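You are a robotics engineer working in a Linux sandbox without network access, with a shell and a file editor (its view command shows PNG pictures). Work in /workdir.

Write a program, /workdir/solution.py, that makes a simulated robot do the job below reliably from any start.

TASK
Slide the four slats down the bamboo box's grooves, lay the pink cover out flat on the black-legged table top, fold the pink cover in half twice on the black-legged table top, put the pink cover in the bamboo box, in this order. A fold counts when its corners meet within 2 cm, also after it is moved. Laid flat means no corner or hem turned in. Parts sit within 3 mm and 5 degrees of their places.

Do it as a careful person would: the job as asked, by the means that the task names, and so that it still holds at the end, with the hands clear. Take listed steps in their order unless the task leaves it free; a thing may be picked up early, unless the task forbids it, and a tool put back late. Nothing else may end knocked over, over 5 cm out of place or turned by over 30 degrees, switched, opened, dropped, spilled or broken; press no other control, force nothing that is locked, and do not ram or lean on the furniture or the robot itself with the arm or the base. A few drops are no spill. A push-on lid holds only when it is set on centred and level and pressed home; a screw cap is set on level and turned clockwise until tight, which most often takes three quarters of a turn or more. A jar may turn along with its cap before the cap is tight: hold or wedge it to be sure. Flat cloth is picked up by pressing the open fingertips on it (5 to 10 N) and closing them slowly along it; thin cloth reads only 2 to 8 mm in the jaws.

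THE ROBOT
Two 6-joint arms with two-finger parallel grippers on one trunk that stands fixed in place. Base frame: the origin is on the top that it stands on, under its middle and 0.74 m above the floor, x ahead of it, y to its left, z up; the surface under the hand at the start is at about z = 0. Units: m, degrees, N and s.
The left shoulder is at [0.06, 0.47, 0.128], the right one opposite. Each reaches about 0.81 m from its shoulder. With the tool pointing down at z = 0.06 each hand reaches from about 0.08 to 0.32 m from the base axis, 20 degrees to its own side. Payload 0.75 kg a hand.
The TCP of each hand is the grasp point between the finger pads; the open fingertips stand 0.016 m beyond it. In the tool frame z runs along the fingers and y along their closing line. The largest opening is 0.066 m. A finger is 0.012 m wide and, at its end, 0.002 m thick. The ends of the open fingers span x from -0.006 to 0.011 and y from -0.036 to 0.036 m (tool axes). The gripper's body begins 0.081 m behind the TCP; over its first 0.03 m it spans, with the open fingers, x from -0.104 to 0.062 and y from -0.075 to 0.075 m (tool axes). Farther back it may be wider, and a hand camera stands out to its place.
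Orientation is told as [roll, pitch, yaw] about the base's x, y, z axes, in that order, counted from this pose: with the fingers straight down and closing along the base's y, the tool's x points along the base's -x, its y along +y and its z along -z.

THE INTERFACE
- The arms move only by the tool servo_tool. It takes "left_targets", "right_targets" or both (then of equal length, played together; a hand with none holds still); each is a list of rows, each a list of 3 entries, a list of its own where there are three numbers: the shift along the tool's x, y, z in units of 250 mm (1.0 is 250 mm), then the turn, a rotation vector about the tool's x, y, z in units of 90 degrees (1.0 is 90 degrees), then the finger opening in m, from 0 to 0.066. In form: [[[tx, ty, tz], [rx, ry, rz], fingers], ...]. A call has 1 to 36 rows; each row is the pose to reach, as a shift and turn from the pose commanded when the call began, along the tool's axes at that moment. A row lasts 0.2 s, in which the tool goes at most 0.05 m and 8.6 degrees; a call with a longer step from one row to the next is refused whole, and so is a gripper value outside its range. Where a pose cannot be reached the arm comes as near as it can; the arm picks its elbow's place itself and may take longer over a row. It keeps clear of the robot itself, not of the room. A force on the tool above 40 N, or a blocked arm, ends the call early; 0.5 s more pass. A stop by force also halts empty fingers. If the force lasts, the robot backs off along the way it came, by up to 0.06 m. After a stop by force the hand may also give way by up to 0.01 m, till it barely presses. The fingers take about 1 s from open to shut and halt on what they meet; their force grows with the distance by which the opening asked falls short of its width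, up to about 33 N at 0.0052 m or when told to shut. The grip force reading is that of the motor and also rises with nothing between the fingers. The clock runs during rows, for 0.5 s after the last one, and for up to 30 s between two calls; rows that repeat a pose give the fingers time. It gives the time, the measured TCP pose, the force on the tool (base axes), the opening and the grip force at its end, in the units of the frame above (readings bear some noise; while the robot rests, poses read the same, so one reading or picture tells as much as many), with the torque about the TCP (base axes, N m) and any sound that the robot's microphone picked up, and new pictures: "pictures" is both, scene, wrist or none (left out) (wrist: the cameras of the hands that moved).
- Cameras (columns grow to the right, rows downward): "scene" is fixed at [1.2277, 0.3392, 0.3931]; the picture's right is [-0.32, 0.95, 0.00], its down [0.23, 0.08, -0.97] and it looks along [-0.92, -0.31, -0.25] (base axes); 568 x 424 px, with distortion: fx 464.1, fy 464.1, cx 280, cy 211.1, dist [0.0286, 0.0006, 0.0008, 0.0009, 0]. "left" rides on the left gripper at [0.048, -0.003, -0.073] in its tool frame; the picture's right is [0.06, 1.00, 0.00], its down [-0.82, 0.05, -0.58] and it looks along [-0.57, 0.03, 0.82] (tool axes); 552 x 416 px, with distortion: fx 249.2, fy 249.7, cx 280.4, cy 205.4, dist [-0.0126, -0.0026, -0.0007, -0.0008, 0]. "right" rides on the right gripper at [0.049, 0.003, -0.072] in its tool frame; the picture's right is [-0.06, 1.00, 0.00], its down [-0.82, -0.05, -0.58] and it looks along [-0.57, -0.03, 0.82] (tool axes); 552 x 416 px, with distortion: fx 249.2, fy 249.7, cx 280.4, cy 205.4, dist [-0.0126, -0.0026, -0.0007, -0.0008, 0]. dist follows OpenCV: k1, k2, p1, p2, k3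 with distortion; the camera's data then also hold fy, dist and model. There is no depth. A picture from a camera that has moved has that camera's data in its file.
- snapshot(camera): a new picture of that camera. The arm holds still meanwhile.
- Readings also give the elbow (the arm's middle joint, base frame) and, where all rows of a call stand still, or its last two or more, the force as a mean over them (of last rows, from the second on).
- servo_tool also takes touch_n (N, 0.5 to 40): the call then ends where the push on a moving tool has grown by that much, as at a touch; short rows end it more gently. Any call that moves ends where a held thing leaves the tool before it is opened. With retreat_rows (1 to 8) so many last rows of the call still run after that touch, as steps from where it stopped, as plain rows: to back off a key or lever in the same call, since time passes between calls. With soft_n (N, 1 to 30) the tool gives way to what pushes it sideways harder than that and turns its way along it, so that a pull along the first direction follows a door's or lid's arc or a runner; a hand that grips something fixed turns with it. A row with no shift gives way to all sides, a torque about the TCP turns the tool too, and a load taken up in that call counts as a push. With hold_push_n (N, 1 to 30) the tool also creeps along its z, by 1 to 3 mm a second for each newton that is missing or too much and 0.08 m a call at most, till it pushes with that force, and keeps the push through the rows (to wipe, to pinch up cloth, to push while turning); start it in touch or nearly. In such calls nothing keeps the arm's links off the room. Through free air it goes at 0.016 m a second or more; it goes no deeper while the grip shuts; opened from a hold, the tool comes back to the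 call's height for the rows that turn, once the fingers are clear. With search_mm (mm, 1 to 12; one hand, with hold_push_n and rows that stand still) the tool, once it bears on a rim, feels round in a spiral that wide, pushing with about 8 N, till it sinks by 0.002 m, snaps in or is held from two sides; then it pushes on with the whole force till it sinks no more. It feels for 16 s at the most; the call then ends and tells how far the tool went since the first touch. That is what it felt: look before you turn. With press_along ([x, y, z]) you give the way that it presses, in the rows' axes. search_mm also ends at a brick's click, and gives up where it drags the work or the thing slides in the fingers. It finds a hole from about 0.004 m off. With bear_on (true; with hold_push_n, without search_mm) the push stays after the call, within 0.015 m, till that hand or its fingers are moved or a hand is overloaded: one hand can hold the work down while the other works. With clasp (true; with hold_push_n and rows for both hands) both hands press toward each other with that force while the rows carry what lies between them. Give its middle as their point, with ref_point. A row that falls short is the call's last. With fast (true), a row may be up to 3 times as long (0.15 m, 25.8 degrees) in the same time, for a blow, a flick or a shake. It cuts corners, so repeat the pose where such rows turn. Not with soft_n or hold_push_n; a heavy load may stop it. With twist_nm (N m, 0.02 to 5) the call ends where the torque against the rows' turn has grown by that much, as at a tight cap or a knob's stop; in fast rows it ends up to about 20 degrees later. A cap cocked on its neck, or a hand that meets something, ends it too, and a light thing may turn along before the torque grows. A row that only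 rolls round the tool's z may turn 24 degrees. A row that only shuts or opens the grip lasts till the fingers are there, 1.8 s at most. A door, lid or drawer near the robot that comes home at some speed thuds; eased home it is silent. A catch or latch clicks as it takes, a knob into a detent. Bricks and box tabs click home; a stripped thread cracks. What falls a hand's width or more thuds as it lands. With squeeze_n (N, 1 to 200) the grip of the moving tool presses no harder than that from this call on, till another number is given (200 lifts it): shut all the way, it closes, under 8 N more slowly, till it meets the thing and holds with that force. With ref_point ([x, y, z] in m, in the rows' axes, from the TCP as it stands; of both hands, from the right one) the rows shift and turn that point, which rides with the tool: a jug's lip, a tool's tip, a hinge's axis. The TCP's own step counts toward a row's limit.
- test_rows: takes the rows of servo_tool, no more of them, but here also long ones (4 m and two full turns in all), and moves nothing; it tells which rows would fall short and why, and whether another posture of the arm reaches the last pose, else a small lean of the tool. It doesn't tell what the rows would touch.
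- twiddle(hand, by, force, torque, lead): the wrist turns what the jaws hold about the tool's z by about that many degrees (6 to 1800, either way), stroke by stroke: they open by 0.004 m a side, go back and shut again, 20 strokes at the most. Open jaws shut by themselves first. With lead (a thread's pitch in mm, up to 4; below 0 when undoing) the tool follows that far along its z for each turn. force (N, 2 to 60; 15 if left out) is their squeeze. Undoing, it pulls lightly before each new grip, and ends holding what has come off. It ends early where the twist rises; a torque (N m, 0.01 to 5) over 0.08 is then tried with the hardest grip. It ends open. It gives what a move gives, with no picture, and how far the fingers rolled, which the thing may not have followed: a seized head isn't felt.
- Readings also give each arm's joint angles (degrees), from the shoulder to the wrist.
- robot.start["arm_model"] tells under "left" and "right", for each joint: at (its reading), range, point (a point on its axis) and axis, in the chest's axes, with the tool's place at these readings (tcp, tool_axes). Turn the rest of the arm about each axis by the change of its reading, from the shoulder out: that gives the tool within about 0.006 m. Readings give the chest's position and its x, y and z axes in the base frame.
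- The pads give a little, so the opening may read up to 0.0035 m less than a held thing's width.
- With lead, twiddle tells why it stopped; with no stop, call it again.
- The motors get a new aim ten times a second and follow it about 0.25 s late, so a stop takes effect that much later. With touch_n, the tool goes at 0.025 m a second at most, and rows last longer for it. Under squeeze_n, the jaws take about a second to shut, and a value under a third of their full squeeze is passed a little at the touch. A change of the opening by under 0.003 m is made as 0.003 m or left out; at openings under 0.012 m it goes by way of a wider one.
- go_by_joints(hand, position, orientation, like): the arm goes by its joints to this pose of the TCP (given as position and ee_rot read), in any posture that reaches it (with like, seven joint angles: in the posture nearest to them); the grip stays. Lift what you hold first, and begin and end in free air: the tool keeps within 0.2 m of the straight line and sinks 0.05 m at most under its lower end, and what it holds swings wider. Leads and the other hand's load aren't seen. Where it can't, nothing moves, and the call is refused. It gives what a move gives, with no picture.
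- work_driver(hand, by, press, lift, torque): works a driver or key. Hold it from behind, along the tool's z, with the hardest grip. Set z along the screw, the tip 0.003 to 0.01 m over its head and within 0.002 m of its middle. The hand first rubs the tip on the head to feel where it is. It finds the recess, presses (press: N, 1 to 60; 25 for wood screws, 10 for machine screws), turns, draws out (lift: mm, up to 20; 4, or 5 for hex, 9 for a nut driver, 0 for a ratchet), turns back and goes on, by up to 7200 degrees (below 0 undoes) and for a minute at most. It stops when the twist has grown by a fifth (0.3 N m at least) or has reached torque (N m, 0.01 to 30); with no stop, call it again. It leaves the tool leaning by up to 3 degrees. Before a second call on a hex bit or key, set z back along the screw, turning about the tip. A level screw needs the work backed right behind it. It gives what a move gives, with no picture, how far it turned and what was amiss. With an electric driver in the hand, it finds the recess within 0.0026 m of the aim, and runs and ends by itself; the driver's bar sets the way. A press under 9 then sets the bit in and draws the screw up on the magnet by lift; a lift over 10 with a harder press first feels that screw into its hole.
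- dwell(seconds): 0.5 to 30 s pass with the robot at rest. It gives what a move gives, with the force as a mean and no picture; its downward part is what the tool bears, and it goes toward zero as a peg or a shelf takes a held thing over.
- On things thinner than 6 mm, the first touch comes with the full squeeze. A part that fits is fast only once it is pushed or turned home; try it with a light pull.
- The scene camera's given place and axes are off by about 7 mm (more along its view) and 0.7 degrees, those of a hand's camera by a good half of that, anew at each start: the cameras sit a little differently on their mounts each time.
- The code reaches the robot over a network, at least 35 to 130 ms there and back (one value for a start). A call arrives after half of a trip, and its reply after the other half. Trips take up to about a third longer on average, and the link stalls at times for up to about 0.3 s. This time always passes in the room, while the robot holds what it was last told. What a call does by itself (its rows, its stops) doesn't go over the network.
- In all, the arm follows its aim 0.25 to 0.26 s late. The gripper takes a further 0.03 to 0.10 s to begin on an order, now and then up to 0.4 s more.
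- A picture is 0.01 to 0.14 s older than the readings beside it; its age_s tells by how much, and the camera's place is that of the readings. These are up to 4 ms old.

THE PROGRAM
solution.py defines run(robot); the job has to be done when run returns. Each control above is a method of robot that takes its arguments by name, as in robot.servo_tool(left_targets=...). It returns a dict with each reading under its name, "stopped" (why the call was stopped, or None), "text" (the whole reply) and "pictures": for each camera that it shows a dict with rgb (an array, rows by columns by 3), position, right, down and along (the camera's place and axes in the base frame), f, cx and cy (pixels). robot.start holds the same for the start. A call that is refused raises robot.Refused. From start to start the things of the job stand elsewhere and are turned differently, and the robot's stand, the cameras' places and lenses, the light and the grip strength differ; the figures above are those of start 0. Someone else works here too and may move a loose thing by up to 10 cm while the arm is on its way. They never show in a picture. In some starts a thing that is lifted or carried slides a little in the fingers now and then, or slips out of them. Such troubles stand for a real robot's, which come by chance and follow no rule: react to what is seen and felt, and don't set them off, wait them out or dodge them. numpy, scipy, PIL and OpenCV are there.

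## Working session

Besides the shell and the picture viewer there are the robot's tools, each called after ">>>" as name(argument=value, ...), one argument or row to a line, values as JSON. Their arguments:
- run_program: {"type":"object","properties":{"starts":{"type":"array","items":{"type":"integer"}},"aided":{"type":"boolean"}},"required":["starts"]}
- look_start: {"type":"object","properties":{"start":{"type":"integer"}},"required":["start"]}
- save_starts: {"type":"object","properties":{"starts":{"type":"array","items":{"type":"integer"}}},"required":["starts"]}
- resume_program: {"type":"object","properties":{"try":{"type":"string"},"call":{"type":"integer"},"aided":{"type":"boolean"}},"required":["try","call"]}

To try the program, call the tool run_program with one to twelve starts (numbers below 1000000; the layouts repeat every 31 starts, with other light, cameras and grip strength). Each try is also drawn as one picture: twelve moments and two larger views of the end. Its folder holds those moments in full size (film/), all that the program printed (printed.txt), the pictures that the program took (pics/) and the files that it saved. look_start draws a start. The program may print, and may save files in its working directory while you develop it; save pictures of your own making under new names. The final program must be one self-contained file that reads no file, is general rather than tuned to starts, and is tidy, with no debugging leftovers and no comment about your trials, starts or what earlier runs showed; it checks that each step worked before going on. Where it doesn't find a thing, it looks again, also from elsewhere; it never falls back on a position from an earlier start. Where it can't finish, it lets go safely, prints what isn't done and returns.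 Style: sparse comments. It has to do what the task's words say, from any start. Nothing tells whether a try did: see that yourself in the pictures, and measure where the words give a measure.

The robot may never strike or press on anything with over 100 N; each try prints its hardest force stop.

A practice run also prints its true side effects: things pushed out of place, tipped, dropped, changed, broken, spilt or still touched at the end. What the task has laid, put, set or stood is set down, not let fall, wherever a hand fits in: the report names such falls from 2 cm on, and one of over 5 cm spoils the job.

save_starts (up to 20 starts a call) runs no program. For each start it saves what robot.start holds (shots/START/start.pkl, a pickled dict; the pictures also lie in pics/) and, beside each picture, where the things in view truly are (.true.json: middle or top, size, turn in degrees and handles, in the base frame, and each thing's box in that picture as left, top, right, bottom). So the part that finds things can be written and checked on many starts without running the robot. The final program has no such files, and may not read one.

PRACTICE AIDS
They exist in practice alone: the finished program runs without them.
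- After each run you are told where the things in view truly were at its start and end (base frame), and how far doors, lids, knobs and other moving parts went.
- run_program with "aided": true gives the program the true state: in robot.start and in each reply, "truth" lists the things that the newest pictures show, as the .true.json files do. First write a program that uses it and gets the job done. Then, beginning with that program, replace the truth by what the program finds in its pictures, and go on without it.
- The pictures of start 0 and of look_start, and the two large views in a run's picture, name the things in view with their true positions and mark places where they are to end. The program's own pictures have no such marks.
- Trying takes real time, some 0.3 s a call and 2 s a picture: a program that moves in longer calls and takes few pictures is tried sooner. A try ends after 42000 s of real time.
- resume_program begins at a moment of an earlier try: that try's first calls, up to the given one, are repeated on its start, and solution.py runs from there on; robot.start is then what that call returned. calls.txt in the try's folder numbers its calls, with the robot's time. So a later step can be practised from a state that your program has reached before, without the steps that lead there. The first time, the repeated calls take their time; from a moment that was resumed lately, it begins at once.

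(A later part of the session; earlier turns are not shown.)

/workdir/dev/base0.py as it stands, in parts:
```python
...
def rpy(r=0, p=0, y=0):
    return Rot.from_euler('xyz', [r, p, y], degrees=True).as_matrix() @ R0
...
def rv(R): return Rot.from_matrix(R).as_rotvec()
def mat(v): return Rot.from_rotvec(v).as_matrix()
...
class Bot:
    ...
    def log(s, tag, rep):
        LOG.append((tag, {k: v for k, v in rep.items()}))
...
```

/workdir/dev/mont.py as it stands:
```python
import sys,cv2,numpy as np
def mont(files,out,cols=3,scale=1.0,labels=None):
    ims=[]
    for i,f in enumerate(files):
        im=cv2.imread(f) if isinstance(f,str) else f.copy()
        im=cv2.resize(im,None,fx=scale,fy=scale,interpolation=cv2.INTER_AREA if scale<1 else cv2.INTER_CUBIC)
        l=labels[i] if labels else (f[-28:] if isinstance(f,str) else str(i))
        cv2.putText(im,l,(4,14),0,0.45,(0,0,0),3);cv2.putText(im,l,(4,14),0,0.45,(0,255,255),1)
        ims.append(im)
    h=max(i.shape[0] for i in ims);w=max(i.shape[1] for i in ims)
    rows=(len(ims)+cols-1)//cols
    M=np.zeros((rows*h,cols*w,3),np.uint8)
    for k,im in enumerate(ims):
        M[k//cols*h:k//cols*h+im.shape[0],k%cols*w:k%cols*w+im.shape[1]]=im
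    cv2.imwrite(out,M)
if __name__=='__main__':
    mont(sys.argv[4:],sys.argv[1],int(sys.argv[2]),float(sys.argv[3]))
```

```bash
cd /workdir; cat > dev/vis0.py <<'E'
import sys; sys.path.insert(0,'/workdir/dev')
from base0 import *
def rz(a): return mat([0, 0, a])
class View:
    def __init__(s, pic):
        s.rgb = np.asarray(pic['rgb'])
        u, _, vt = np.linalg.svd(np.column_stack([pic['right'], pic['down'], pic['along']]))
        s.R, s.p = u @ vt, np.array(pic['position'], float)
        s.K = np.array([[pic['f'], 0, pic['cx']], [0, pic.get('fy', pic['f']), pic['cy']], [0, 0, 1.0]])
        s.dist = np.array(pic.get('dist', [0] * 5), float)
        s.img = cv2.GaussianBlur(s.rgb.astype(np.float32), (0, 0), 0.7)
        s.h, s.w = s.rgb.shape[:2]
    def pix(s, C):
        z = np.maximum(C[..., 2], 1e-3)
        x, y = np.clip(C[..., 0] / z, -2, 2), np.clip(C[..., 1] / z, -2, 2)
        k1, k2, p1, p2, k3 = s.dist
        r2 = x * x + y * y; g = 1 + r2 * (k1 + r2 * (k2 + r2 * k3))
        xd = x * g + 2 * p1 * x * y + p2 * (r2 + 2 * x * x)
        yd = y * g + p1 * (r2 + 2 * y * y) + 2 * p2 * x * y
        return np.stack([s.K[0, 0] * xd + s.K[0, 2], s.K[1, 1] * yd + s.K[1, 2]], -1)
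    def project(s, X): return s.pix((np.asarray(X) - s.p) @ s.R)
def sample(img, uv, border=cv2.BORDER_REPLICATE):
    uv = uv.astype(np.float32)
    return cv2.remap(img, uv[..., 0], uv[..., 1], cv2.INTER_LINEAR, borderMode=border)
def prism(poly, z0, z1, bottom=True):
    E = []
    for a, b in zip(poly, poly[1:] + poly[:1]):
        E.append(((*a, z1), (*b, z1))); E.append(((*a, z0), (*a, z1)))
        if bottom: E.append(((*a, z0), (*b, z0)))
    return E
def rect(x0, x1, y0, y1): return [(x0, y0), (x1, y0), (x1, y1), (x0, y1)]
class Model:
    def __init__(s, edges, solids, step=0.003):
        P, D = [], []
        for a, b in edges:
            a, b = np.array(a), np.array(b); l = np.linalg.norm(b - a)
            n = max(1, int(l / (step if l > 0.03 else step / 2)) - 1)
            for i in range(1, n + 1): P.append(a + (b - a) * i / (n + 1)); D.append((b - a) / l)
        s.P, s.D = np.array(P), np.array(D); s.solids = np.array(solids, float)
    def seen(s, eye):
        d = eye - s.P; d = np.where(np.abs(d) < 1e-9, 1e-9, d)
        lo = (s.solids[None, :, 0::2] + 1e-4 - s.P[:, None]) / d[:, None]
        hi = (s.solids[None, :, 1::2] - 1e-4 - s.P[:, None]) / d[:, None]
        t0, t1 = np.minimum(lo, hi).max(2), np.maximum(lo, hi).min(2)
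        return ~((t0 < t1) & (t1 > 0) & (t0 < 1)).any(1)
def box_model(O=0.137, I=0.113, M=0.0045, F=0.008, T=0.062, C=0.125):
    E = prism(rect(-O, O, -O, O), 0, F); S = [(-O, O, -O, O, 0, F)]
    for sx in (-1, 1):
        for sy in (-1, 1):
            m = lambda poly: [(sx * a, sy * b) for a, b in poly]
            outer = [(O, O), (I, O), (I, C + M), (C - M, C + M), (C - M, C - M), (C + M, C - M), (C + M, I), (O, I)]
            inner = rect(I, C - M, I, C - M)
            for poly in (outer, inner):
                E += [(( *a, T), (*b, T)) for a, b in zip(m(poly), m(poly[1:] + poly[:1]))]
            E += [((*a, F), (*a, T)) for a in m([(O, O), (I, O), (O, I), (I, I)])]
            E += [((*a, F), (*a, T - .004)) for a in m([(I, C + .0035), (I, C - .0035), (C + .0035, I), (C - .0035, I)])]
            S.append((*sorted((sx * I, sx * O)), *sorted((sy * I, sy * O)), F, T))
    return Model(E, S)
def rack_model():
    E = prism(rect(-.135, .135, -.1, .1), 0, .008); S = [(-.135, .135, -.1, .1, 0, .008)]
    for y in (-.075, -.025, .025, .075):
        E += prism(rect(-.1185, .1185, y - .003, y + .003), .008, .06, False); S.append((-.1185, .1185, y - .003, y + .003, .008, .06))
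    S.append((-.045, .045, -.095, .095, .008, .024))
    return Model(E, S)
def dark_mask(v):
    g = cv2.GaussianBlur(v.img, (0, 0), 1.0)
    m = ((g[..., 0] - g[..., 2]) < 14 + 0.1 * g[..., 0]) & (g.max(2) < 95)
    m = cv2.morphologyEx(m.astype(np.uint8), cv2.MORPH_OPEN, np.ones((7, 7), np.uint8))
    return cv2.dilate(m, np.ones((9, 9), np.uint8)).astype(np.float32)
def fit(v, model, R, p, radii=(24, 16, 12, 8, 6, 4, 3, 2, 2), sig=(0.012, 0.1), mask=None):
    """R, p: camera pose in the model's frame."""
    Rp, pp = R.copy(), p.copy()
    mask = dark_mask(v) if mask is None else mask
    for rad in radii:
        ok = model.seen(p); C = (model.P - p) @ R
        uv = v.pix(C)
        ok &= (C[:, 2] > 0.03) & (uv[:, 0] > 3) & (uv[:, 0] < v.w - 4) & (uv[:, 1] > 3) & (uv[:, 1] < v.h - 4)
        P, D, uv = model.P[ok], model.D[ok], uv[ok]
        if len(P) < 10: return R, p, 0, None
        t = v.pix((P + 1e-3 * D - p) @ R) - uv; t /= np.linalg.norm(t, axis=1, keepdims=True) + 1e-9
        n = np.stack([-t[:, 1], t[:, 0]], 1)
        s = np.arange(-rad - 1.5, rad + 1.51, 0.5)
        line = uv[:, None] + n[:, None] * s[None, :, None]
        prof = sum(sample(v.img, line + k * t[:, None]) for k in (-1.5, 0, 1.5)) / 3
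        g = np.linalg.norm(prof[:, 4:] - prof[:, :-4], axis=2) / (prof[:, 2:-2].mean(2) + 30)
        g = g * (sample(mask, line[:, 2:-2]) < 0.01)
        sc = s[2:-2]
        peak = (g[:, 1:-1] > g[:, :-2]) & (g[:, 1:-1] >= g[:, 2:]) & (g[:, :-2] > 0) & (g[:, 2:] > 0)
        val = np.minimum(g[:, 1:-1], 0.3) * peak * np.exp(-0.5 * (sc[1:-1] / (0.7 * rad)) ** 2)
        k = val.argmax(1) + 1; i = np.arange(len(k))
        a, b, c = g[i, k - 1], g[i, k], g[i, k + 1]
        d = sc[k] + 0.25 * (a - c) / np.minimum(a - 2 * b + c, -1e-9)
        good = (val.max(1) > 0) & (b > 0.06)
        free = sample(mask, uv[:, None])[:, 0] < 0.01
        if good.sum() < 10: return R, p, 0, None
        P, n, q = P[good], n[good], (uv + n * d[:, None])[good]; w0 = np.minimum(b[good] / 0.15, 1)
        for it in range(4):
            r = ((q - v.pix((P - p) @ R)) * n).sum(1)
            J = np.zeros((len(P), 6))
            for j in range(6):
                e = np.zeros(6); e[j] = 1e-5
                J[:, j] = ((v.pix((P - p - e[:3]) @ (mat(e[3:]) @ R)) - v.pix((P - p) @ R)) * n).sum(1) / 1e-5
            w = w0 / (1 + (r / (0.25 * rad)) ** 2) / (0.8 * rad) ** 2
            W = np.diag([1 / sig[0] ** 2] * 3 + [1 / sig[1] ** 2] * 3)
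            H = J.T @ (J * w[:, None]) + W
            dx = np.linalg.solve(H, J.T @ (w * r) - W @ np.r_[p - pp, rv(R @ Rp.T)])
            p = p + dx[:3]; R = mat(dx[3:]) @ R
    r = ((q - v.pix((P - p) @ R)) * n).sum(1)
    return R, p, (np.abs(r) < 0.8).sum() / max(free.sum(), 30), dict(r=r, q=q, H=H, n=free.sum())
def draw(v, model, R, p, k=1, info=None):
    im = cv2.resize(v.rgb[..., ::-1], None, fx=k, fy=k, interpolation=cv2.INTER_CUBIC)
    C = (model.P - p) @ R; ok = model.seen(p) & (C[:, 2] > .02)
    for u in v.pix(C[ok]): cv2.circle(im, tuple(int(round(x)) for x in (u + .5) * k - .5), 0 if k < 3 else 1, (255, 255, 0), -1)
    return im
def multi_fit(v, model, R, p, n=12):
    rng = np.random.default_rng(0); best = None
    for i in range(n):
        w = rng.normal(0, 0.04, 3) * (i > 0)
        tcp = p + R @ np.array([0, 0, .09])
        o = fit(v, model, mat(w) @ R, tcp + mat(w) @ (p - tcp))
        if best is None or o[2] > best[2]: best = o
    return best
E
cat > dev/an1.py <<'E'
from vis0 import *
from mont import mont
import json
B=box_model(); RK=rack_model(); out={}
for s in (1,2,3,9):
    L=pickle.load(open(f'/workdir/runs/006_start{s}/log.pkl','rb'))
    sl=[t for t in json.load(open(f'/workdir/shots/{s}/pics/000_scene.true.json'))['things'] if t['name']=='side slat']
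    c=np.mean([t['centre'] for t in sl],0); c[2]=0; d=np.array(sl[0]['centre'])-sl[-1]['centre']
    yaw=np.radians(sl[0]['yaw'])
    for h,M,Ro,po in (('right',B,np.eye(3),np.array([.305,-.4,0])),('left',RK,rz(yaw),c)):
        ims=[]
        for tag,r in L:
            v=View(r['pictures'][h]); R,p,q,info=multi_fit(v,M,Ro.T@v.R,Ro.T@(v.p-po),6)
            Rt,pt=Ro@R,Ro@p+po
            tcp=np.array(r[h+'_position']); tt=pt+Rt@v.R.T@(tcp-v.p)
            out[s,h,int(tag)]=dict(Rt=Rt,pt=pt,R=v.R,p=v.p,q=q,H=info and info['H'],rep={k:x for k,x in r.items() if k not in('pictures','truth')})
            if s in(1,3): print(s,h,tag,'q %.2f'%q,'dTCP',np.round((tt-tcp)*1e3,1),'dR',np.round(np.degrees(rv(Rt@v.R.T)),2),'rd',np.round(tcp*1e3,1),r[h+'_ee_rot'])
            ims.append(draw(v,M,R,p))
        if s==1: mont([ims[i] for i in (0,3,14,15,16,17)],f'/workdir/dev/m_{h}.png',3,1)
pickle.dump(out,open('/workdir/dev/cal1.pkl','wb'))
E
cd dev; time python3 an1.py; python3 mont.py m.png 1 1 m_right.png m_left.png
```

```text
1 right 0 q 0.84 dTCP [0.9 0.4 2.5] dR [-5.7  -1.75  2.08] rd [ 301.9 -399.8  275.1] [-0.7, 25.8, 0.0]
1 right 1 q 0.94 dTCP [ 3.5 -4.   4.2] dR [-5.63 -2.17  2.65] rd [ 261.9 -399.6  220.2] [-0.2, 0.3, -0.1]
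1 right 2 q 0.72 dTCP [4.  2.3 3.5] dR [-4.41 -3.54  4.76] rd [ 302.8 -280.4  130.9] [-0.6, -0.2, 0.0]
1 right 3 q 0.72 dTCP [4.3 2.7 4.7] dR [-4.19 -2.94  5.1 ] rd [ 306.8 -277.5  114.2] [-0.1, -0.8, 0.0]
1 right 4 q 0.67 dTCP [-1.4  1.9  5.4] dR [-3.6  -4.18  5.12] rd [ 303.5 -269.7  109.9] [-0.5, -0.3, -0.1]
1 right 5 q 0.63 dTCP [-1.8  2.   5.7] dR [-3.57 -4.3   5.26] rd [ 305.6 -275.2  108. ] [-0.7, 0.0, 0.0]
1 right 6 q 0.64 dTCP [-1.4  2.1  3.2] dR [-3.96 -4.6   5.14] rd [ 305.8 -285.1  104.8] [-1.1, 0.4, 0.0]
1 right 7 q 0.63 dTCP [-1.8  2.   4.9] dR [-3.72 -4.42  5.21] rd [ 303.8 -277.9  106.9] [-0.7, 0.0, 0.0]
1 right 8 q 0.59 dTCP [ 1.7 -0.   0.5] dR [-2.14  3.63  5.68] rd [ 304.  -277.   107.6] [-0.8, -0.2, 1.8]
1 right 9 q 0.74 dTCP [4.3 2.6 4.7] dR [-4.16 -2.88  5.27] rd [ 304.4 -276.3  108. ] [-0.6, -0.2, 0.7]
1 right 10 q 0.63 dTCP [0.9 2.3 5.2] dR [-3.78 -3.7   5.21] rd [ 304.8 -276.7  108.1] [-0.7, -0.3, -1.8]
1 right 11 q 0.73 dTCP [4.9 2.8 4.7] dR [-4.18 -2.73  5.2 ] rd [ 304.8 -276.6  108.1] [-0.6, -0.2, 0.0]
1 right 12 q 0.39 dTCP [11.6  2.6  3.2] dR [-4.04  1.49  0.77] rd [ 240.7 -277.9  105.5] [-1.1, 0.2, -0.1]
1 right 13 q 0.74 dTCP [4.8 2.8 4.4] dR [-4.18 -2.81  5.24] rd [ 303.3 -277.5  108.5] [-0.3, -0.5, 0.0]
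1 right 14 q 0.87 dTCP [ 4.3 -3.3  4.5] dR [-5.34  2.89  5.12] rd [ 302.7 -523.5  108.5] [0.3, 0.1, -0.1]
1 right 15 q 0.56 dTCP [0.7 4.3 6.5] dR [-7.66 -1.24  1.95] rd [ 303.2 -401.   197.6] [-0.2, 0.1, 44.7]
1 right 16 q 0.79 dTCP [-1.5 -5.   5.7] dR [-5.97 -1.29  4.68] rd [ 427.6 -398.4  111.9] [0.3, 0.2, 89.8]
1 right 17 q 0.77 dTCP [  3.5 -11.    5. ] dR [-5.08 -2.66  4.6 ] rd [ 214.8 -400.   111.1] [-0.2, 0.2, 89.9]
1 right 18 q 0.47 dTCP [-15.   -6.1  19.8] dR [-1.8  -3.07  1.28] rd [ 334.9 -252.3  250.4] [-0.2, -0.4, -29.9]
1 right 19 q 0.47 dTCP [-11.1   3.8  -1.6] dR [-4.56 -3.89  1.64] rd [ 360.6 -152.4  218.3] [0.4, -0.5, -89.7]
1 right 20 q 0.72 dTCP [-0.2  9.  -4.3] dR [-5.36 -3.36  1.02] rd [ 414.1 -226.9  220.7] [-7.2, 30.6, -24.6]
1 right 21 q 0.38 dTCP [-0.4 12.2  7.3] dR [-3.47  2.24  2.59] rd [ 329.6 -237.7   92. ] [-7.1, -8.0, -19.1]
1 left 0 q 0.80 dTCP [-6.  -0.   0.9] dR [-4.25 -0.36 -0.13] rd [379.3 279.1 251.1] [0.0, 24.9, -3.9]
1 left 1 q 0.82 dTCP [-7.7 -1.8 -0.4] dR [-3.81  0.14  0.05] rd [333.7 282.4 195. ] [0.5, 1.1, -4.3]
1 left 2 q 0.81 dTCP [-5.9 -1.   0.6] dR [-3.83  0.78  0.67] rd [374.7 207.5 131.1] [0.3, 0.4, -4.3]
1 left 3 q 0.81 dTCP [-5.9 -1.2  0.6] dR [-3.85  0.71  0.8 ] rd [379.  203.6 116.1] [-0.3, -0.4, -4.2]
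1 left 4 q 0.82 dTCP [-5.5 -1.7  0.6] dR [-3.7   0.67  0.86] rd [377.1 211.8 107.7] [0.3, 0.5, -4.2]
1 left 5 q 0.76 dTCP [-5.9 -1.1  0.3] dR [-3.85  0.52  0.81] rd [375.3 206.7 109.5] [0.1, 0.2, -4.2]
1 left 6 q 0.78 dTCP [-6.4 -1.2  0.5] dR [-3.76  0.66  0.73] rd [374.4 195.6 110.9] [0.0, 0.1, -4.3]
1 left 7 q 0.83 dTCP [-5.  -0.8  0.5] dR [-3.94  0.88  0.82] rd [377.  201.4 109. ] [0.2, 0.3, -4.1]
1 left 8 q 0.82 dTCP [-5.5 -0.8  0.3] dR [-4.04  0.8   0.77] rd [376.7 201.8 108.4] [0.3, 0.4, -2.4]
1 left 9 q 0.82 dTCP [-5.5 -0.7  0.5] dR [-3.98  0.86  0.87] rd [376.  202.5 106. ] [0.3, 0.4, -3.8]
1 left 10 q 0.78 dTCP [-4.7 -1.1  0.4] dR [-3.89  0.95  0.91] rd [375.9 202.6 105.9] [0.3, 0.4, -5.7]
1 left 11 q 0.81 dTCP [-5.1 -1.1  0.4] dR [-3.95  0.91  0.88] rd [375.8 202.8 105.8] [0.3, 0.4, -4.5]
1 left 12 q 0.67 dTCP [ 3.3 -2.2  0.5] dR [-3.82  0.75  0.95] rd [318.1 208.2 102.5] [0.8, 0.8, -4.2]
1 left 13 q 0.75 dTCP [-6.2 -1.2  0.3] dR [-3.79  0.67  0.84] rd [374.6 205.8 109.9] [0.0, 0.0, -3.9]
1 left 14 q 0.90 dTCP [-4.7 -1.3 -0.9] dR [-3.38 -0.9   0.94] rd [386.2 351.2 103.7] [0.3, 1.3, -3.9]
1 left 15 q 0.81 dTCP [-2.6  0.2 -1. ] dR [-3.75  0.31 -0.25] rd [379.2 280.4 197. ] [-0.3, 0.5, -48.6]
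1 left 16 q 0.78 dTCP [ 1.9 -0.3  0. ] dR [-3.62 -0.54 -0.11] rd [390.7 377.6 193.9] [-1.1, 0.0, -94.0]
1 left 17 q 0.92 dTCP [-4.6 -0.5  7.9] dR [-4.69 -0.47 -1.18] rd [461.2 157.6 201.4] [-2.7, 17.9, 9.5]
1 left 18 q 0.92 dTCP [-3.3 -2.7  7.4] dR [-3.92  0.96 -0.06] rd [427.5  61.4 182.4] [-1.2, 19.9, 49.6]
1 left 19 q 0.71 dTCP [-7.1 -5.3  2.6] dR [-3.33  1.59 -0.37] rd [333.4  93.  183. ] [-1.9, 0.4, 69.9]
1 left 20 q 0.86 dTCP [-2.8  0.8  0.8] dR [-4.48  0.4  -0.17] rd [451.9 236.2 197.3] [4.8, 26.3, 10.2]
1 left 21 q 0.80 dTCP [-8.1  0.2 -3. ] dR [-2.93  1.1   0.38] rd [387.4 160.5  68.5] [5.7, -12.5, 6.4]
3 right 0 q 0.82 dTCP [2.2 3.4 5.3] dR [1.35 0.3  0.95] rd [ 304.4 -400.   277.6] [-0.4, 25.1, -0.2]
3 right 1 q 0.80 dTCP [-2.9  3.5  4.6] dR [0.78 0.13 0.96] rd [ 261.3 -399.2  219.6] [-0.1, 0.3, -0.1]
3 right 2 q 0.85 dTCP [-0.8  2.5  3.9] dR [0.32 0.48 0.56] rd [ 302.5 -277.6  128.8] [-0.5, 0.2, -0.1]
3 right 3 q 0.87 dTCP [-0.8  1.8  6.1] dR [0.41 0.88 0.54] rd [ 307.2 -274.1  113.9] [0.1, -0.6, -0.1]
3 right 4 q 0.87 dTCP [-0.7  2.1  6.6] dR [0.24 1.16 0.52] rd [ 304.1 -267.5  109.6] [-0.3, -0.1, -0.1]
3 right 5 q 0.81 dTCP [-0.5  2.1  6.2] dR [0.25 1.17 0.46] rd [ 306.2 -273.6  107.8] [-0.5, 0.2, -0.2]
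3 right 6 q 0.85 dTCP [-1.2  2.   5.3] dR [0.32 0.8  0.52] rd [ 306.4 -284.5  105.7] [-0.8, 0.6, -0.2]
3 right 7 q 0.85 dTCP [-0.7  2.2  5.6] dR [0.25 0.99 0.48] rd [ 303.6 -278.5  107. ] [-0.7, 0.3, -0.1]
3 right 8 q 0.84 dTCP [-1.1  1.9  6.1] dR [0.32 1.06 0.52] rd [ 303.9 -278.   107.4] [-1.0, 0.0, 1.7]
3 right 9 q 0.84 dTCP [-0.9  1.8  6. ] dR [0.33 0.99 0.51] rd [ 304.1 -277.5  107.4] [-0.9, -0.1, 0.3]
3 right 10 q 0.83 dTCP [-0.5  2.1  6.2] dR [0.31 1.09 0.53] rd [ 304.8 -277.1  107.5] [-0.7, -0.2, -1.7]
3 right 11 q 0.85 dTCP [-0.5  2.1  5.9] dR [0.31 1.08 0.45] rd [ 304.9 -277.   107.6] [-0.7, -0.3, -0.5]
3 right 12 q 0.82 dTCP [-0.7  1.4  6.6] dR [0.19 1.26 0.7 ] rd [ 242.2 -275.7  108.1] [-0.9, -0.2, 0.0]
3 right 13 q 0.85 dTCP [-0.8  2.   5.5] dR [0.29 0.88 0.5 ] rd [ 303.5 -277.5  110.5] [-0.5, -0.6, 0.0]
3 right 14 q 0.88 dTCP [7.3 3.3 4.2] dR [1.23 1.59 0.42] rd [ 302.4 -523.9  109.4] [0.1, -0.1, 0.0]
3 right 15 q 0.77 dTCP [-2.2  2.6  4.5] dR [0.82 0.42 0.8 ] rd [ 303.1 -400.2  196.5] [0.0, 0.3, 44.5]
3 right 16 q 0.93 dTCP [-1.3  6.2  6. ] dR [-1.19  0.8   0.32] rd [ 426.8 -400.1  110.8] [0.2, 0.2, 90.0]
3 right 17 q 0.85 dTCP [-3.1  0.1  5.6] dR [0.16 0.6  0.58] rd [ 183.8 -399.7  110.6] [-0.6, 0.0, 90.0]
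3 right 18 q 0.83 dTCP [1.3 3.4 4.4] dR [0.21 0.72 1.01] rd [ 303.4 -252.5  248.9] [-0.3, -0.5, -29.9]
3 right 19 q 0.81 dTCP [4.8 0.2 3.8] dR [0.04 0.99 0.73] rd [ 330.7 -152.6  218.8] [0.2, -0.8, -89.8]
3 right 20 q 0.81 dTCP [2.7 2.4 5.8] dR [1.3  0.29 0.9 ] rd [ 392.2 -241.7  218.1] [-2.9, 36.8, -8.7]
3 right 21 q 0.71 dTCP [0.7 2.4 5.9] dR [0.18 1.53 0.42] rd [ 302.6 -261.1   99.7] [-3.2, -2.5, -6.7]
3 left 0 q 0.83 dTCP [-3.3 -0.9  3.6] dR [1.96 0.82 0.08] rd [315.3 270.3 254.4] [-0.6, 23.9, -3.0]
3 left 1 q 0.51 dTCP [-2.4 -9.3 16.2] dR [4.32 0.68 0.6 ] rd [267.7 273.1 197.8] [0.4, 0.7, -3.1]
3 left 2 q 0.84 dTCP [-1.  -1.4  0.4] dR [1.5  0.83 0.41] rd [310.8 199.2 132.8] [-0.1, 0.0, -3.1]
3 left 3 q 0.80 dTCP [-1.8 -1.7 -0. ] dR [1.49 0.62 0.32] rd [313.1 196.2 116.7] [-0.6, -0.6, -3.1]
3 left 4 q 0.83 dTCP [-1.5 -1.9  0.4] dR [1.5  0.79 0.38] rd [312.2 204.6 109.6] [0.2, 0.2, -2.9]
3 left 5 q 0.84 dTCP [-2.1 -1.4 -0.5] dR [1.6  0.45 0.21] rd [311.5 198.  112.5] [-0.3, -0.3, -3.1]
3 left 6 q 0.85 dTCP [-3.3 -1.7  0.1] dR [1.55 0.3  0.19] rd [311.4 188.2 112.6] [-0.4, -0.3, -3.0]
3 left 7 q 0.82 dTCP [-2.4 -1.8  0.1] dR [1.56 0.48 0.21] rd [312.2 194.1 109.1] [0.1, 0.2, -3.0]
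3 left 8 q 0.83 dTCP [-2.6 -1.8 -0. ] dR [1.62 0.4  0.17] rd [312.5 194.6 109. ] [0.1, 0.2, -1.4]
3 left 9 q 0.77 dTCP [-2.9 -1.7  0.1] dR [1.54 0.4  0.19] rd [312.9 195.1 109. ] [0.1, 0.3, -2.9]
3 left 10 q 0.82 dTCP [-2.3 -1.5 -0. ] dR [1.52 0.53 0.25] rd [312.5 195.4 107.5] [0.1, 0.3, -4.9]
3 left 11 q 0.79 dTCP [-1.8 -1.7 -0.1] dR [1.6  0.56 0.28] rd [312.1 195.8 107.6] [0.1, 0.4, -3.2]
3 left 12 q 0.83 dTCP [-3.4 -1.1  0.1] dR [1.55 0.08 0.08] rd [253.5 199.4 104. ] [0.8, 0.8, -2.9]
3 left 13 q 0.80 dTCP [-2.5 -1.5 -0. ] dR [1.47 0.48 0.25] rd [309.9 196.2 111.4] [-0.4, -0.2, -3.0]
3 left 14 q 0.78 dTCP [-4.4 -2.4 -0.3] dR [1.58 0.76 0.07] rd [319.7 345.  105.8] [0.0, 1.0, -3.0]
3 left 15 q 0.76 dTCP [-4.8  3.1  0. ] dR [1.84 0.66 0.18] rd [314.5 273.5 200.9] [-0.1, -0.6, -47.7]
3 left 16 q 0.84 dTCP [-3.8  7.7  1.6] dR [1.59 0.88 0.38] rd [323.7 369.3 196.3] [-0.8, -0.2, -92.8]
3 left 17 q 0.88 dTCP [-1.4 -3.6  1.3] dR [1.92 0.74 0.18] rd [408.2 118.  202.1] [-0.2, 20.1, 26.9]
3 left 18 q 0.91 dTCP [ 4.5 -3.7 -1. ] dR [1.95 0.98 0.55] rd [403.1  17.2 203.1] [0.0, 19.9, 66.9]
3 left 19 q 0.68 dTCP [ 4.9 -2.9  1.9] dR [ 1.6  -0.03  0.59] rd [305.7  19.2 184.1] [0.8, -1.5, 87.1]
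3 left 20 q 0.87 dTCP [-1.8 -2.7  2.7] dR [ 2.07  1.2  -0.19] rd [405.2 245.7 201.4] [2.2, 36.9, 5.4]
3 left 21 q 0.77 dTCP [-3.4 -2.2 -0.6] dR [ 1.68  0.   -0.09] rd [315.9 169.6  92.8] [3.1, -1.7, 3.6]
real	1m0.864s
user	1m1.006s
sys	0m0.212s
```

View /workdir/dev/m.png

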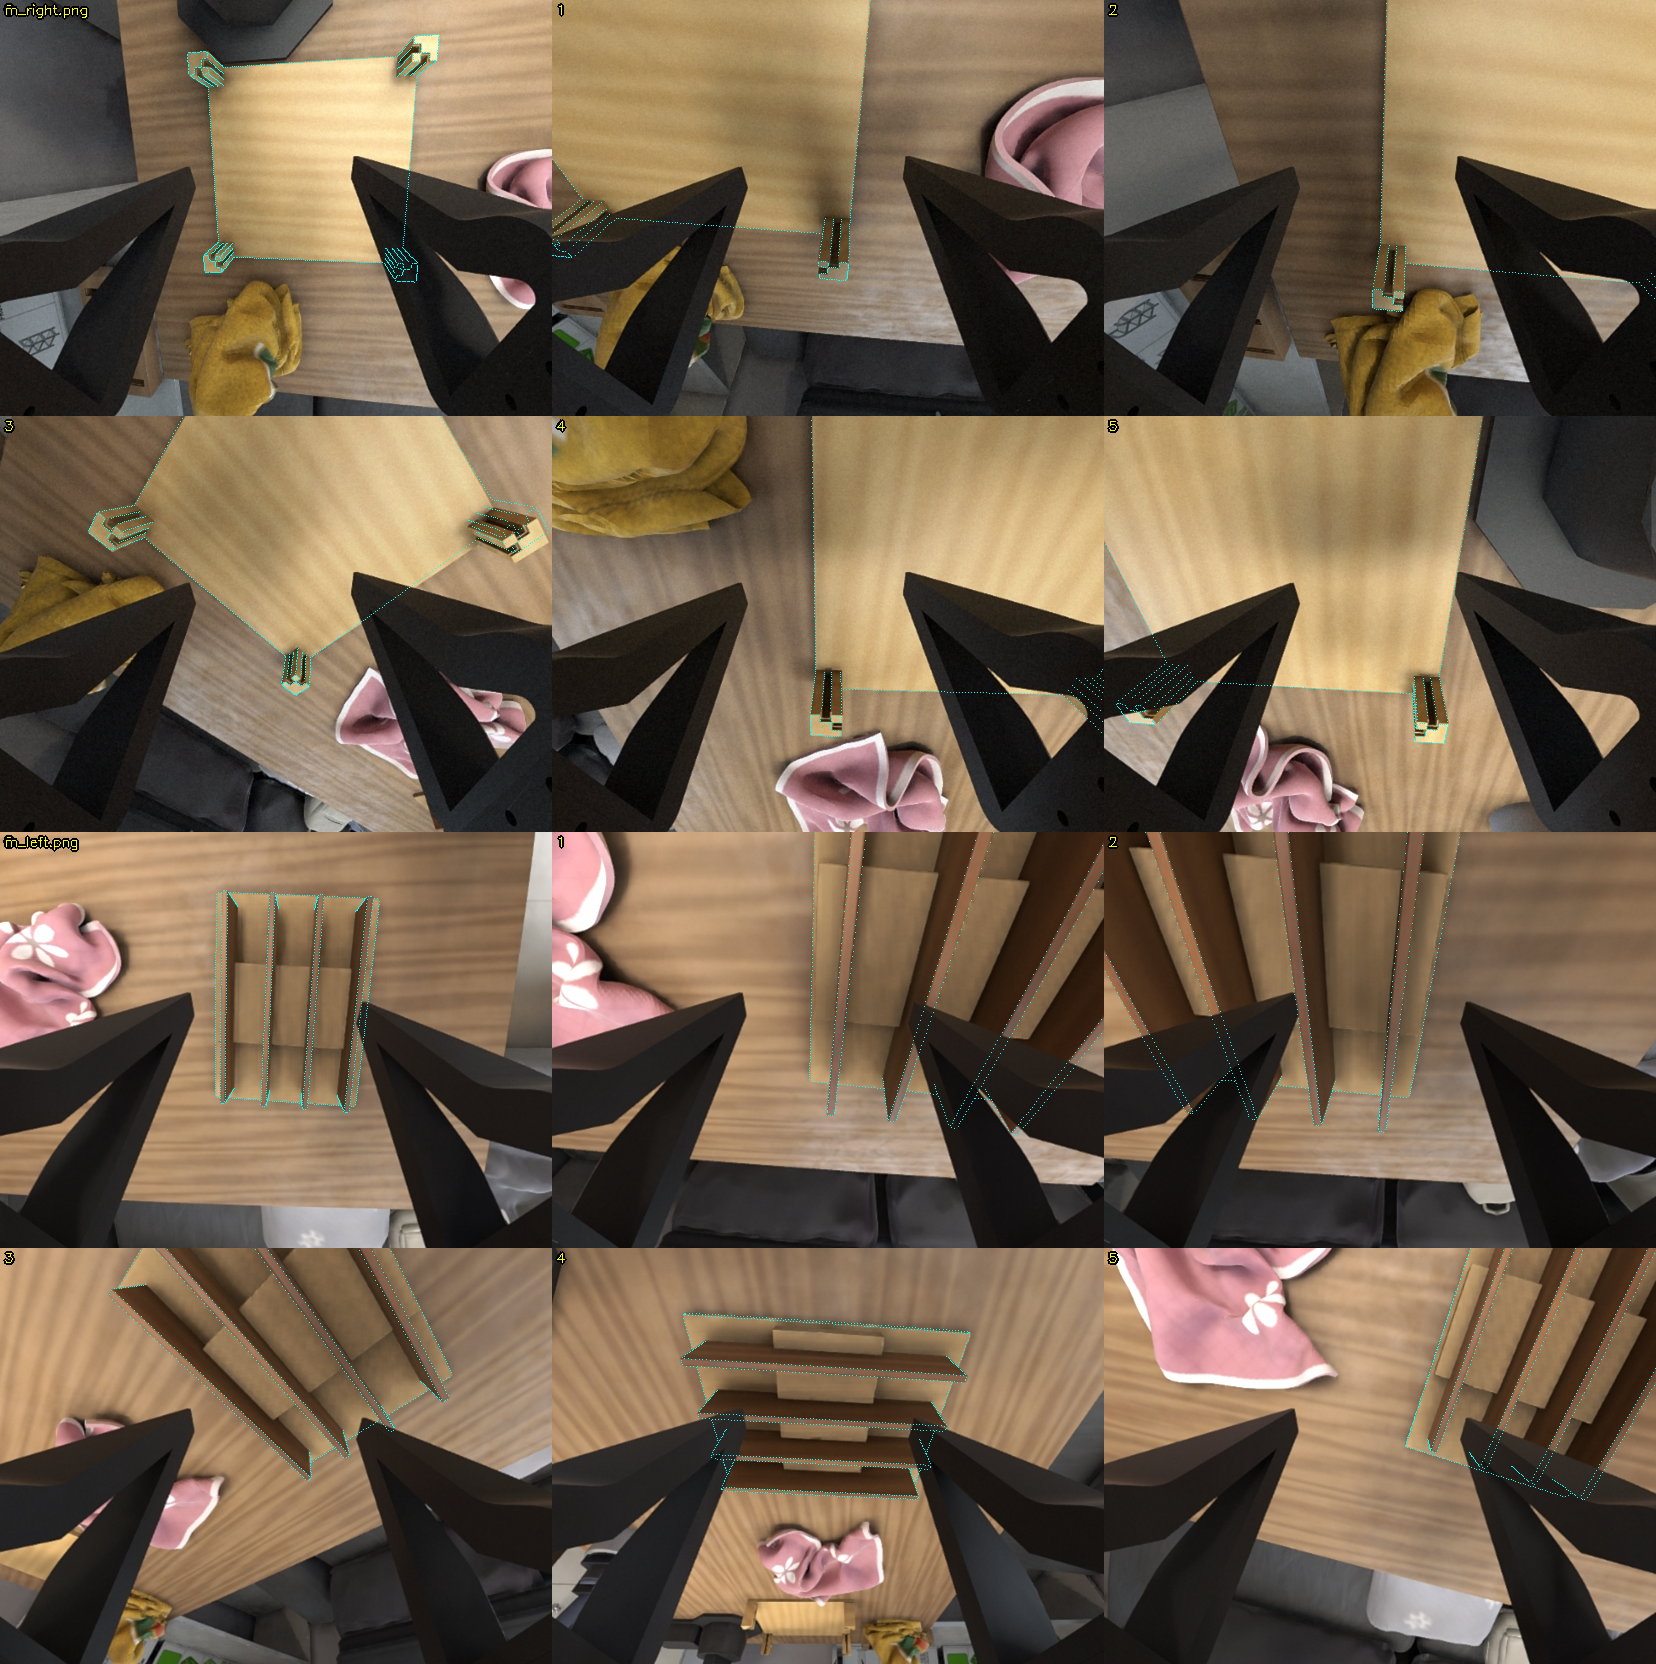

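```bash
cd /workdir/dev; cat > kin0.py <<'E'
from vis0 import *
def ry(a): return mat([0,a,0])
SIDE={'left':1,'right':-1}
def ik(h,p,R):
    w=p-0.2*R[:,2]-np.array([.06,.47*SIDE[h],.128]); q1=math.atan2(w[1],w[0]); r=math.hypot(w[0],w[1]); d=np.linalg.norm(w)
    a,b=.3059,.3
    c1=np.clip((a*a+d*d-b*b)/(2*a*d),-1,1); c2=np.clip((b*b+d*d-a*a)/(2*b*d),-1,1)
    e=math.atan2(r,w[2]); up=e-math.acos(c1); fo=e+math.acos(c2)
    q2=up-math.atan2(.06,.3)
    W=(rz(q1)@ry(fo)).T@R
    q6=math.acos(np.clip(W[2,2],-1,1)); q5=math.atan2(W[1,2],W[0,2]); q7=math.atan2(W[2,1],-W[2,0])
    return np.array([q1,q2,fo-q2,q5,q6,q7])
def fk(h,q):
    R1=rz(q[0]); R2=R1@ry(q[1]); R3=R2@ry(q[2]); R4=R3@rz(q[3]); R5=R4@ry(q[4]); R6=R5@rz(q[5])
    s=np.array([.06,.47*SIDE[h],.128]); e=s+R2@[.06,0,.3]; w=e+R3@[0,0,.3]; t=w+.2*R6[:,2]
    ax=np.array([[0,0,1],R1[:,1],R2[:,1],R3[:,2],R4[:,1],R5[:,2]]); pt=np.array([s,s,e,w,w,w])
    return t,R6,ax,pt
E
cat > an2.py <<'E'
from kin0 import *
from scipy.optimize import least_squares
D=pickle.load(open('cal1.pkl','rb'))
def pred(h,d,x,mode):
    tcp=np.array(d['rep'][h+'_position']); Rt=rpy(*d['rep'][h+'_ee_rot']); q=ik(h,tcp,Rt)
    t0,Ra,ax,pt=fk(h,q)
    lever=np.array([np.cross(a,(t0-p))[2] for a,p in zip(ax,pt)])
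    dq=x[:6]+x[12:18]*lever*10*('g' in mode)
    t1,Rb,_,_=fk(h,q+dq); dR=Rb@Ra.T; dt=t1-t0
    if 'B' in mode: dt=fk(h,q+x[18:24])[0]-t0
    if 'W' in mode: dR=mat(x[24:27])@dR
    if 'T' in mode: dt=dt+x[27:30]
    if 'R' in mode: dt=dt+np.cross(x[24:27],t0-[.3,.35*SIDE[h],.1])
    R=dR@Rt@mat(x[9:12])@Rt.T@d['R']; p=tcp+dt+dR@(d['p']-tcp+Rt@x[6:9])
    return R,p
sig=np.r_[[.06]*6,[.004]*3,[.008]*3,[.01]*6,[.02]*6,[.06]*3,[.01]*3]
for s in (1,2,3,9):
  for h in ('right','left'):
    ds=[d for (a,b,c),d in D.items() if a==s and b==h and d['q']>.7]
    for mode in ('A','Ag','AT','B','BW','WRT'):
        def res(x):
            o=[x/sig]
            for d in ds:
                R,p=pred(h,d,x,mode); e=np.r_[d['pt']-p,rv(d['Rt']@R.T)]
                C=np.linalg.inv(d['H'])*1+np.diag([.0003**2]*3+[.001**2]*3)
                o.append(np.linalg.solve(np.linalg.cholesky(C),e))
            return np.concatenate(o)
        r=least_squares(res,np.zeros(30),loss='soft_l1',x_scale=sig,max_nfev=8)
        print(s,h,len(ds),mode,'cost %.0f'%r.cost,'dq',np.round(np.degrees(r.x[:6]),1),'mount',np.round(r.x[6:9]*1e3,1),np.round(np.degrees(r.x[9:12]),1), np.round(np.degrees(r.x[18:24]),1) if 'B' in mode else '',np.round(np.degrees(r.x[24:27]),1) if 'W' in mode else '',np.round(r.x[27:30]*1e3,1) if 'T' in mode else '')
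E
time python3 an2.py
```

```text
1 right 11 A cost 195 dq [ 2.4 -0.4 -0.5 -5.5  0.3 -0.8] mount [ 0.2  1.5 -0.6] [ 0. -0. -0.]   
1 right 11 Ag cost 219 dq [ 2.1 -0.3 -0.7 -5.   0.6 -1.3] mount [ 0.1  1.  -0.5] [ 0. -0. -0.]   
1 right 11 AT cost 189 dq [ 1.8  0.1 -0.4 -5.2 -0.  -1.5] mount [ 0.1  1.2 -0.5] [ 0. -0. -0.]   [-1.9  0.9  1.5]
1 right 11 B cost 175 dq [ 1.4 -0.1 -0.1 -6.5 -0.1 -1.2] mount [-0.1  0.5 -0.6] [ 0.1 -0.  -0. ] [-0.1 -0.2 -0.5 -0.2 -0.1 -0. ]  
1 right 11 BW cost 167 dq [ 1.  -0.3 -0.3 -4.6 -0.7 -1.2] mount [ 0.4  1.1 -0.1] [-0.  0. -0.] [-0.1 -0.1 -0.5 -0.2 -0.2 -0. ] [-1.8 -0.2  1. ] 
1 right 11 WRT cost 232 dq [ 1.4 -0.  -0.6 -3.9 -0.1 -1.2] mount [ 0.   0.9 -0.2] [ 0. -0. -0.]  [-2.4 -0.8  0.9] [-0.3  1.   0.6]
1 left 21 A cost 184 dq [ 0.9 -0.9  1.3 -3.2 -1.6  1. ] mount [1.1 1.  0.6] [0.1 0.  0. ]   
1 left 21 Ag cost 89 dq [ 1.  -1.4  1.3 -3.3 -2.   1.3] mount [3.9 2.3 1.7] [ 0.1  0.1 -0. ]   
1 left 21 AT cost 89 dq [ 0.7 -0.9  0.7 -3.3 -1.8  0.9] mount [1.4 0.8 0.4] [0.1 0.  0. ]   [-3.1  4.9 -2.2]
1 left 21 B cost 84 dq [ 0.1  0.   0.  -3.4 -1.9  0.4] mount [3.9 1.7 0.6] [ 0.1 -0.  -0. ] [ 0.2 -0.3  0.3 -1.5 -0.4 -0. ]  
1 left 21 BW cost 157 dq [ 0.1 -0.5 -0.5 -2.4 -0.4  0.1] mount [ 1.2 -0.  -0.2] [0. 0. 0.] [-0.3 -0.1  0.2 -0.2  0.2  0. ] [-1.1  0.5  0.1] 
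1 left 21 WRT cost 119 dq [ 0.6 -0.3  0.7 -2.8 -1.4  0.5] mount [0.8 0.5 0.3] [0. 0. 0.]  [-1.2 -0.3 -0.4] [-1.9  3.  -1.5]
2 right 22 A cost 156 dq [ 0.4 -1.1  0.9  1.3 -1.6 -0.3] mount [1.2 0.4 0. ] [-0.  0. -0.]   
2 right 22 Ag cost 152 dq [ 0.4 -1.2  0.8  1.3 -1.6 -0.3] mount [1.1 0.4 0. ] [-0.  0. -0.]   
2 right 22 AT cost 104 dq [ 0.  -0.4  0.1  1.2 -1.7 -0.6] mount [ 0.6  0.4 -0. ] [-0.  0. -0.]   [-5.3 -1.1 -0.6]
2 right 22 B cost 144 dq [ 0.1 -0.5 -0.5  1.3 -0.7 -0.5] mount [ 0.9  1.2 -0.2] [-0.  0. -0.] [ 0.7  0.  -0.1  0.4 -0.1 -0. ]  
2 right 22 BW cost 126 dq [-0.1 -0.6 -0.6  1.3 -0.9 -0.9] mount [ 1.4  1.2 -0.6] [ 0. -0. -0.] [ 0.8 -0.  -0.1  0.5  0.   0. ] [-0.2  0.2 -0.1] 
2 right 22 WRT cost 194 dq [ 0.4 -0.2 -0.1  1.  -0.7 -0.2] mount [0.2 0.1 0. ] [-0.  0. -0.]  [ 0.4 -0.1  0. ] [-1.7 -0.2 -0.4]
2 left 20 A cost 254 dq [ 0.8  0.4  0.6 -0.9 -1.3 -1.4] mount [-0.3  0.6  0.5] [ 0.  0. -0.]   
2 left 20 Ag cost 272 dq [ 0.9  0.3  0.4 -1.  -1.2 -1.7] mount [-0.1  0.5  0.4] [ 0.  0. -0.]   
2 left 20 AT cost 227 dq [ 0.8  0.2  0.4 -1.  -1.1 -1.3] mount [-0.3  0.6  0.4] [ 0.  0. -0.]   [-0.9  1.2 -2.2]
2 left 20 B cost 164 dq [ 0.9  0.1  0.1 -1.1 -0.8 -1.5] mount [-1.5  1.   1.4] [-0.  0. -0.] [ 0.1  0.5  0.1  0.1 -0.2  0. ]  
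2 left 20 BW cost 161 dq [ 0.7 -0.2 -0.2 -0.3 -0.3 -1.1] mount [-1.1  0.6  1.1] [-0. -0. -0.] [ 0.2  0.5  0.2  0.1 -0.1 -0. ] [-0.6  0.5  0.7] 
2 left 20 WRT cost 232 dq [ 0.6  0.5  0.4 -0.8 -0.8 -1.2] mount [-0.2  0.4  0.4] [ 0.  0. -0.]  [-0.6 -0.3  0.6] [-0.6  0.5 -1.9]
3 right 22 A cost 53 dq [-0.5  0.2 -0.   0.9  0.1 -1.3] mount [ 0.9  2.2 -5.5] [ 0.1 -0.2 -0. ]   
3 right 22 Ag cost 59 dq [-0.5  0.3 -0.3  0.9  0.3 -1.4] mount [ 1.1  2.2 -5. ] [ 0.1 -0.2 -0. ]   
3 right 22 AT cost 52 dq [-0.2 -0.1  0.3  0.8  0.2 -1.1] mount [ 0.6  1.8 -1.3] [-0.  -0.1 -0. ]   [2.3 0.5 4.6]
3 right 22 B cost 49 dq [ 0.2  0.4  0.4  1.  -0.4 -0.7] mount [ 0.9  2.3 -6.5] [ 0.1 -0.1 -0. ] [-0.6 -0.2  0.5  1.1 -0.6 -0. ]  
3 right 22 BW cost 98 dq [ 0.2  0.2  0.2  1.   0.4 -0.5] mount [ 0.4  1.  -1.6] [-0. -0. -0.] [ 0.2 -0.4 -0.1  0.2  0.2  0. ] [ 0.  -0.5  0.2] 
3 right 22 WRT cost 40 dq [-0.6  0.5  0.3  1.  -0.1 -1.2] mount [ 1.8  3.5 -3.3] [ 0.  -0.1 -0.1]  [ 0.1 -0.4  0.3] [ 2.1 -0.6  5.1]
3 left 20 A cost 167 dq [-0.6  0.4 -0.5  0.7  1.3 -1. ] mount [ 0.3 -1.1 -0.3] [-0.  0. -0.]   
3 left 20 Ag cost 249 dq [-0.5  0.1 -0.3  0.5  1.2 -0.8] mount [ 0.2 -0.7 -0.2] [-0.  0. -0.]   
3 left 20 AT cost 177 dq [-0.4  0.4 -0.1  0.7  1.1 -0.8] mount [ 0.3 -0.7 -0.2] [-0.  0. -0.]   [ 0.  -2.7  1.1]
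3 left 20 B cost 43 dq [-0.8  0.1  0.1  0.9  1.2 -1.3] mount [ 4.9 -4.2  1. ] [-0.   0.1  0. ] [ 0.2 -0.2 -0.   0.6  0.1  0. ]  
3 left 20 BW cost 82 dq [-0.3  0.1  0.1  0.6  0.9 -1. ] mount [ 2.1 -2.1  0.4] [0.  0.1 0. ] [ 0.  -0.2  0.1 -0.   0.1  0. ] [ 0.4  0.1 -0.3] 
3 left 20 WRT cost 188 dq [-0.5 -0.1 -0.2  0.3  1.  -0.4] mount [ 0.2 -0.5 -0.2] [-0.  0. -0.]  [0.7 0.1 0.4] [-0.2 -1.7  1.4]
9 right 20 A cost 109 dq [-0.6 -0.4  0.2  0.3 -0.1 -1.5] mount [-0.8 -0.6 -0.2] [ 0. -0. -0.]   
9 right 20 Ag cost 115 dq [-0.6 -0.4  0.1  0.2 -0.2 -1.5] mount [-0.8 -0.6 -0.2] [ 0. -0. -0.]   
9 right 20 AT cost 112 dq [-0.3 -0.5  0.2  0.4 -0.1 -1.2] mount [-0.6 -0.4 -0.2] [ 0. -0. -0.]   [ 1.7 -2.1  0.5]
9 right 20 B cost 44 dq [-0.1  0.1  0.1  0.5 -0.5 -1.2] mount [-2.1 -2.  -3.1] [ 0.  -0.2 -0. ] [-0.1 -0.2  0.6  0.1 -0.4  0. ]  
9 right 20 BW cost 70 dq [ 0.1  0.2  0.2  1.  -0.2 -1. ] mount [-1.6 -1.4 -1. ] [ 0.  -0.1 -0. ] [-0.2 -0.2  0.1 -0.1  0.1 -0. ] [-0.2 -0.6  0.1] 
9 right 20 WRT cost 61 dq [-0.5 -0.5  0.6  0.5 -0.4 -1. ] mount [-1.2 -0.5 -0.4] [ 0.  -0.1 -0. ]  [0.  0.1 0.5] [ 1.6 -1.2  1.6]
9 left 19 A cost 58 dq [-0.2 -0.  -0.5  1.1  1.4  0.7] mount [ 0.2 -0.3 -0.9] [-0.1  0.   0. ]   
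9 left 19 Ag cost 105 dq [-0.2 -0.3 -0.1  0.9  1.   0.8] mount [-0.1  0.  -0.3] [-0. -0.  0.]   
9 left 19 AT cost 119 dq [-0.3 -0.2  0.   0.9  0.9  0.7] mount [-0.   0.  -0.3] [-0. -0.  0.]   [0.6 0.3 1.5]
9 left 19 B cost 43 dq [0.3 0.  0.  0.9 0.7 1.2] mount [ 0.2  1.4 -2. ] [-0.1 -0.   0. ] [-0.  -0.3 -0.   0.6  0.1  0. ]  
9 left 19 BW cost 56 dq [-0.3  0.2  0.2  0.6  0.1  0.5] mount [-0.   1.1 -1. ] [-0. -0. -0.] [ 0.2 -0.5  0.   0.1  0.2  0. ] [ 0.5  0.  -0.3] 
9 left 19 WRT cost 59 dq [-0.1 -0.4 -0.1  0.8  0.8  0.6] mount [-0.1  0.  -0.3] [-0. -0.  0.]  [ 0.4  0.3 -0.4] [0.6 0.3 1.5]
real	0m52.772s
user	0m52.861s
sys	0m0.068s
```

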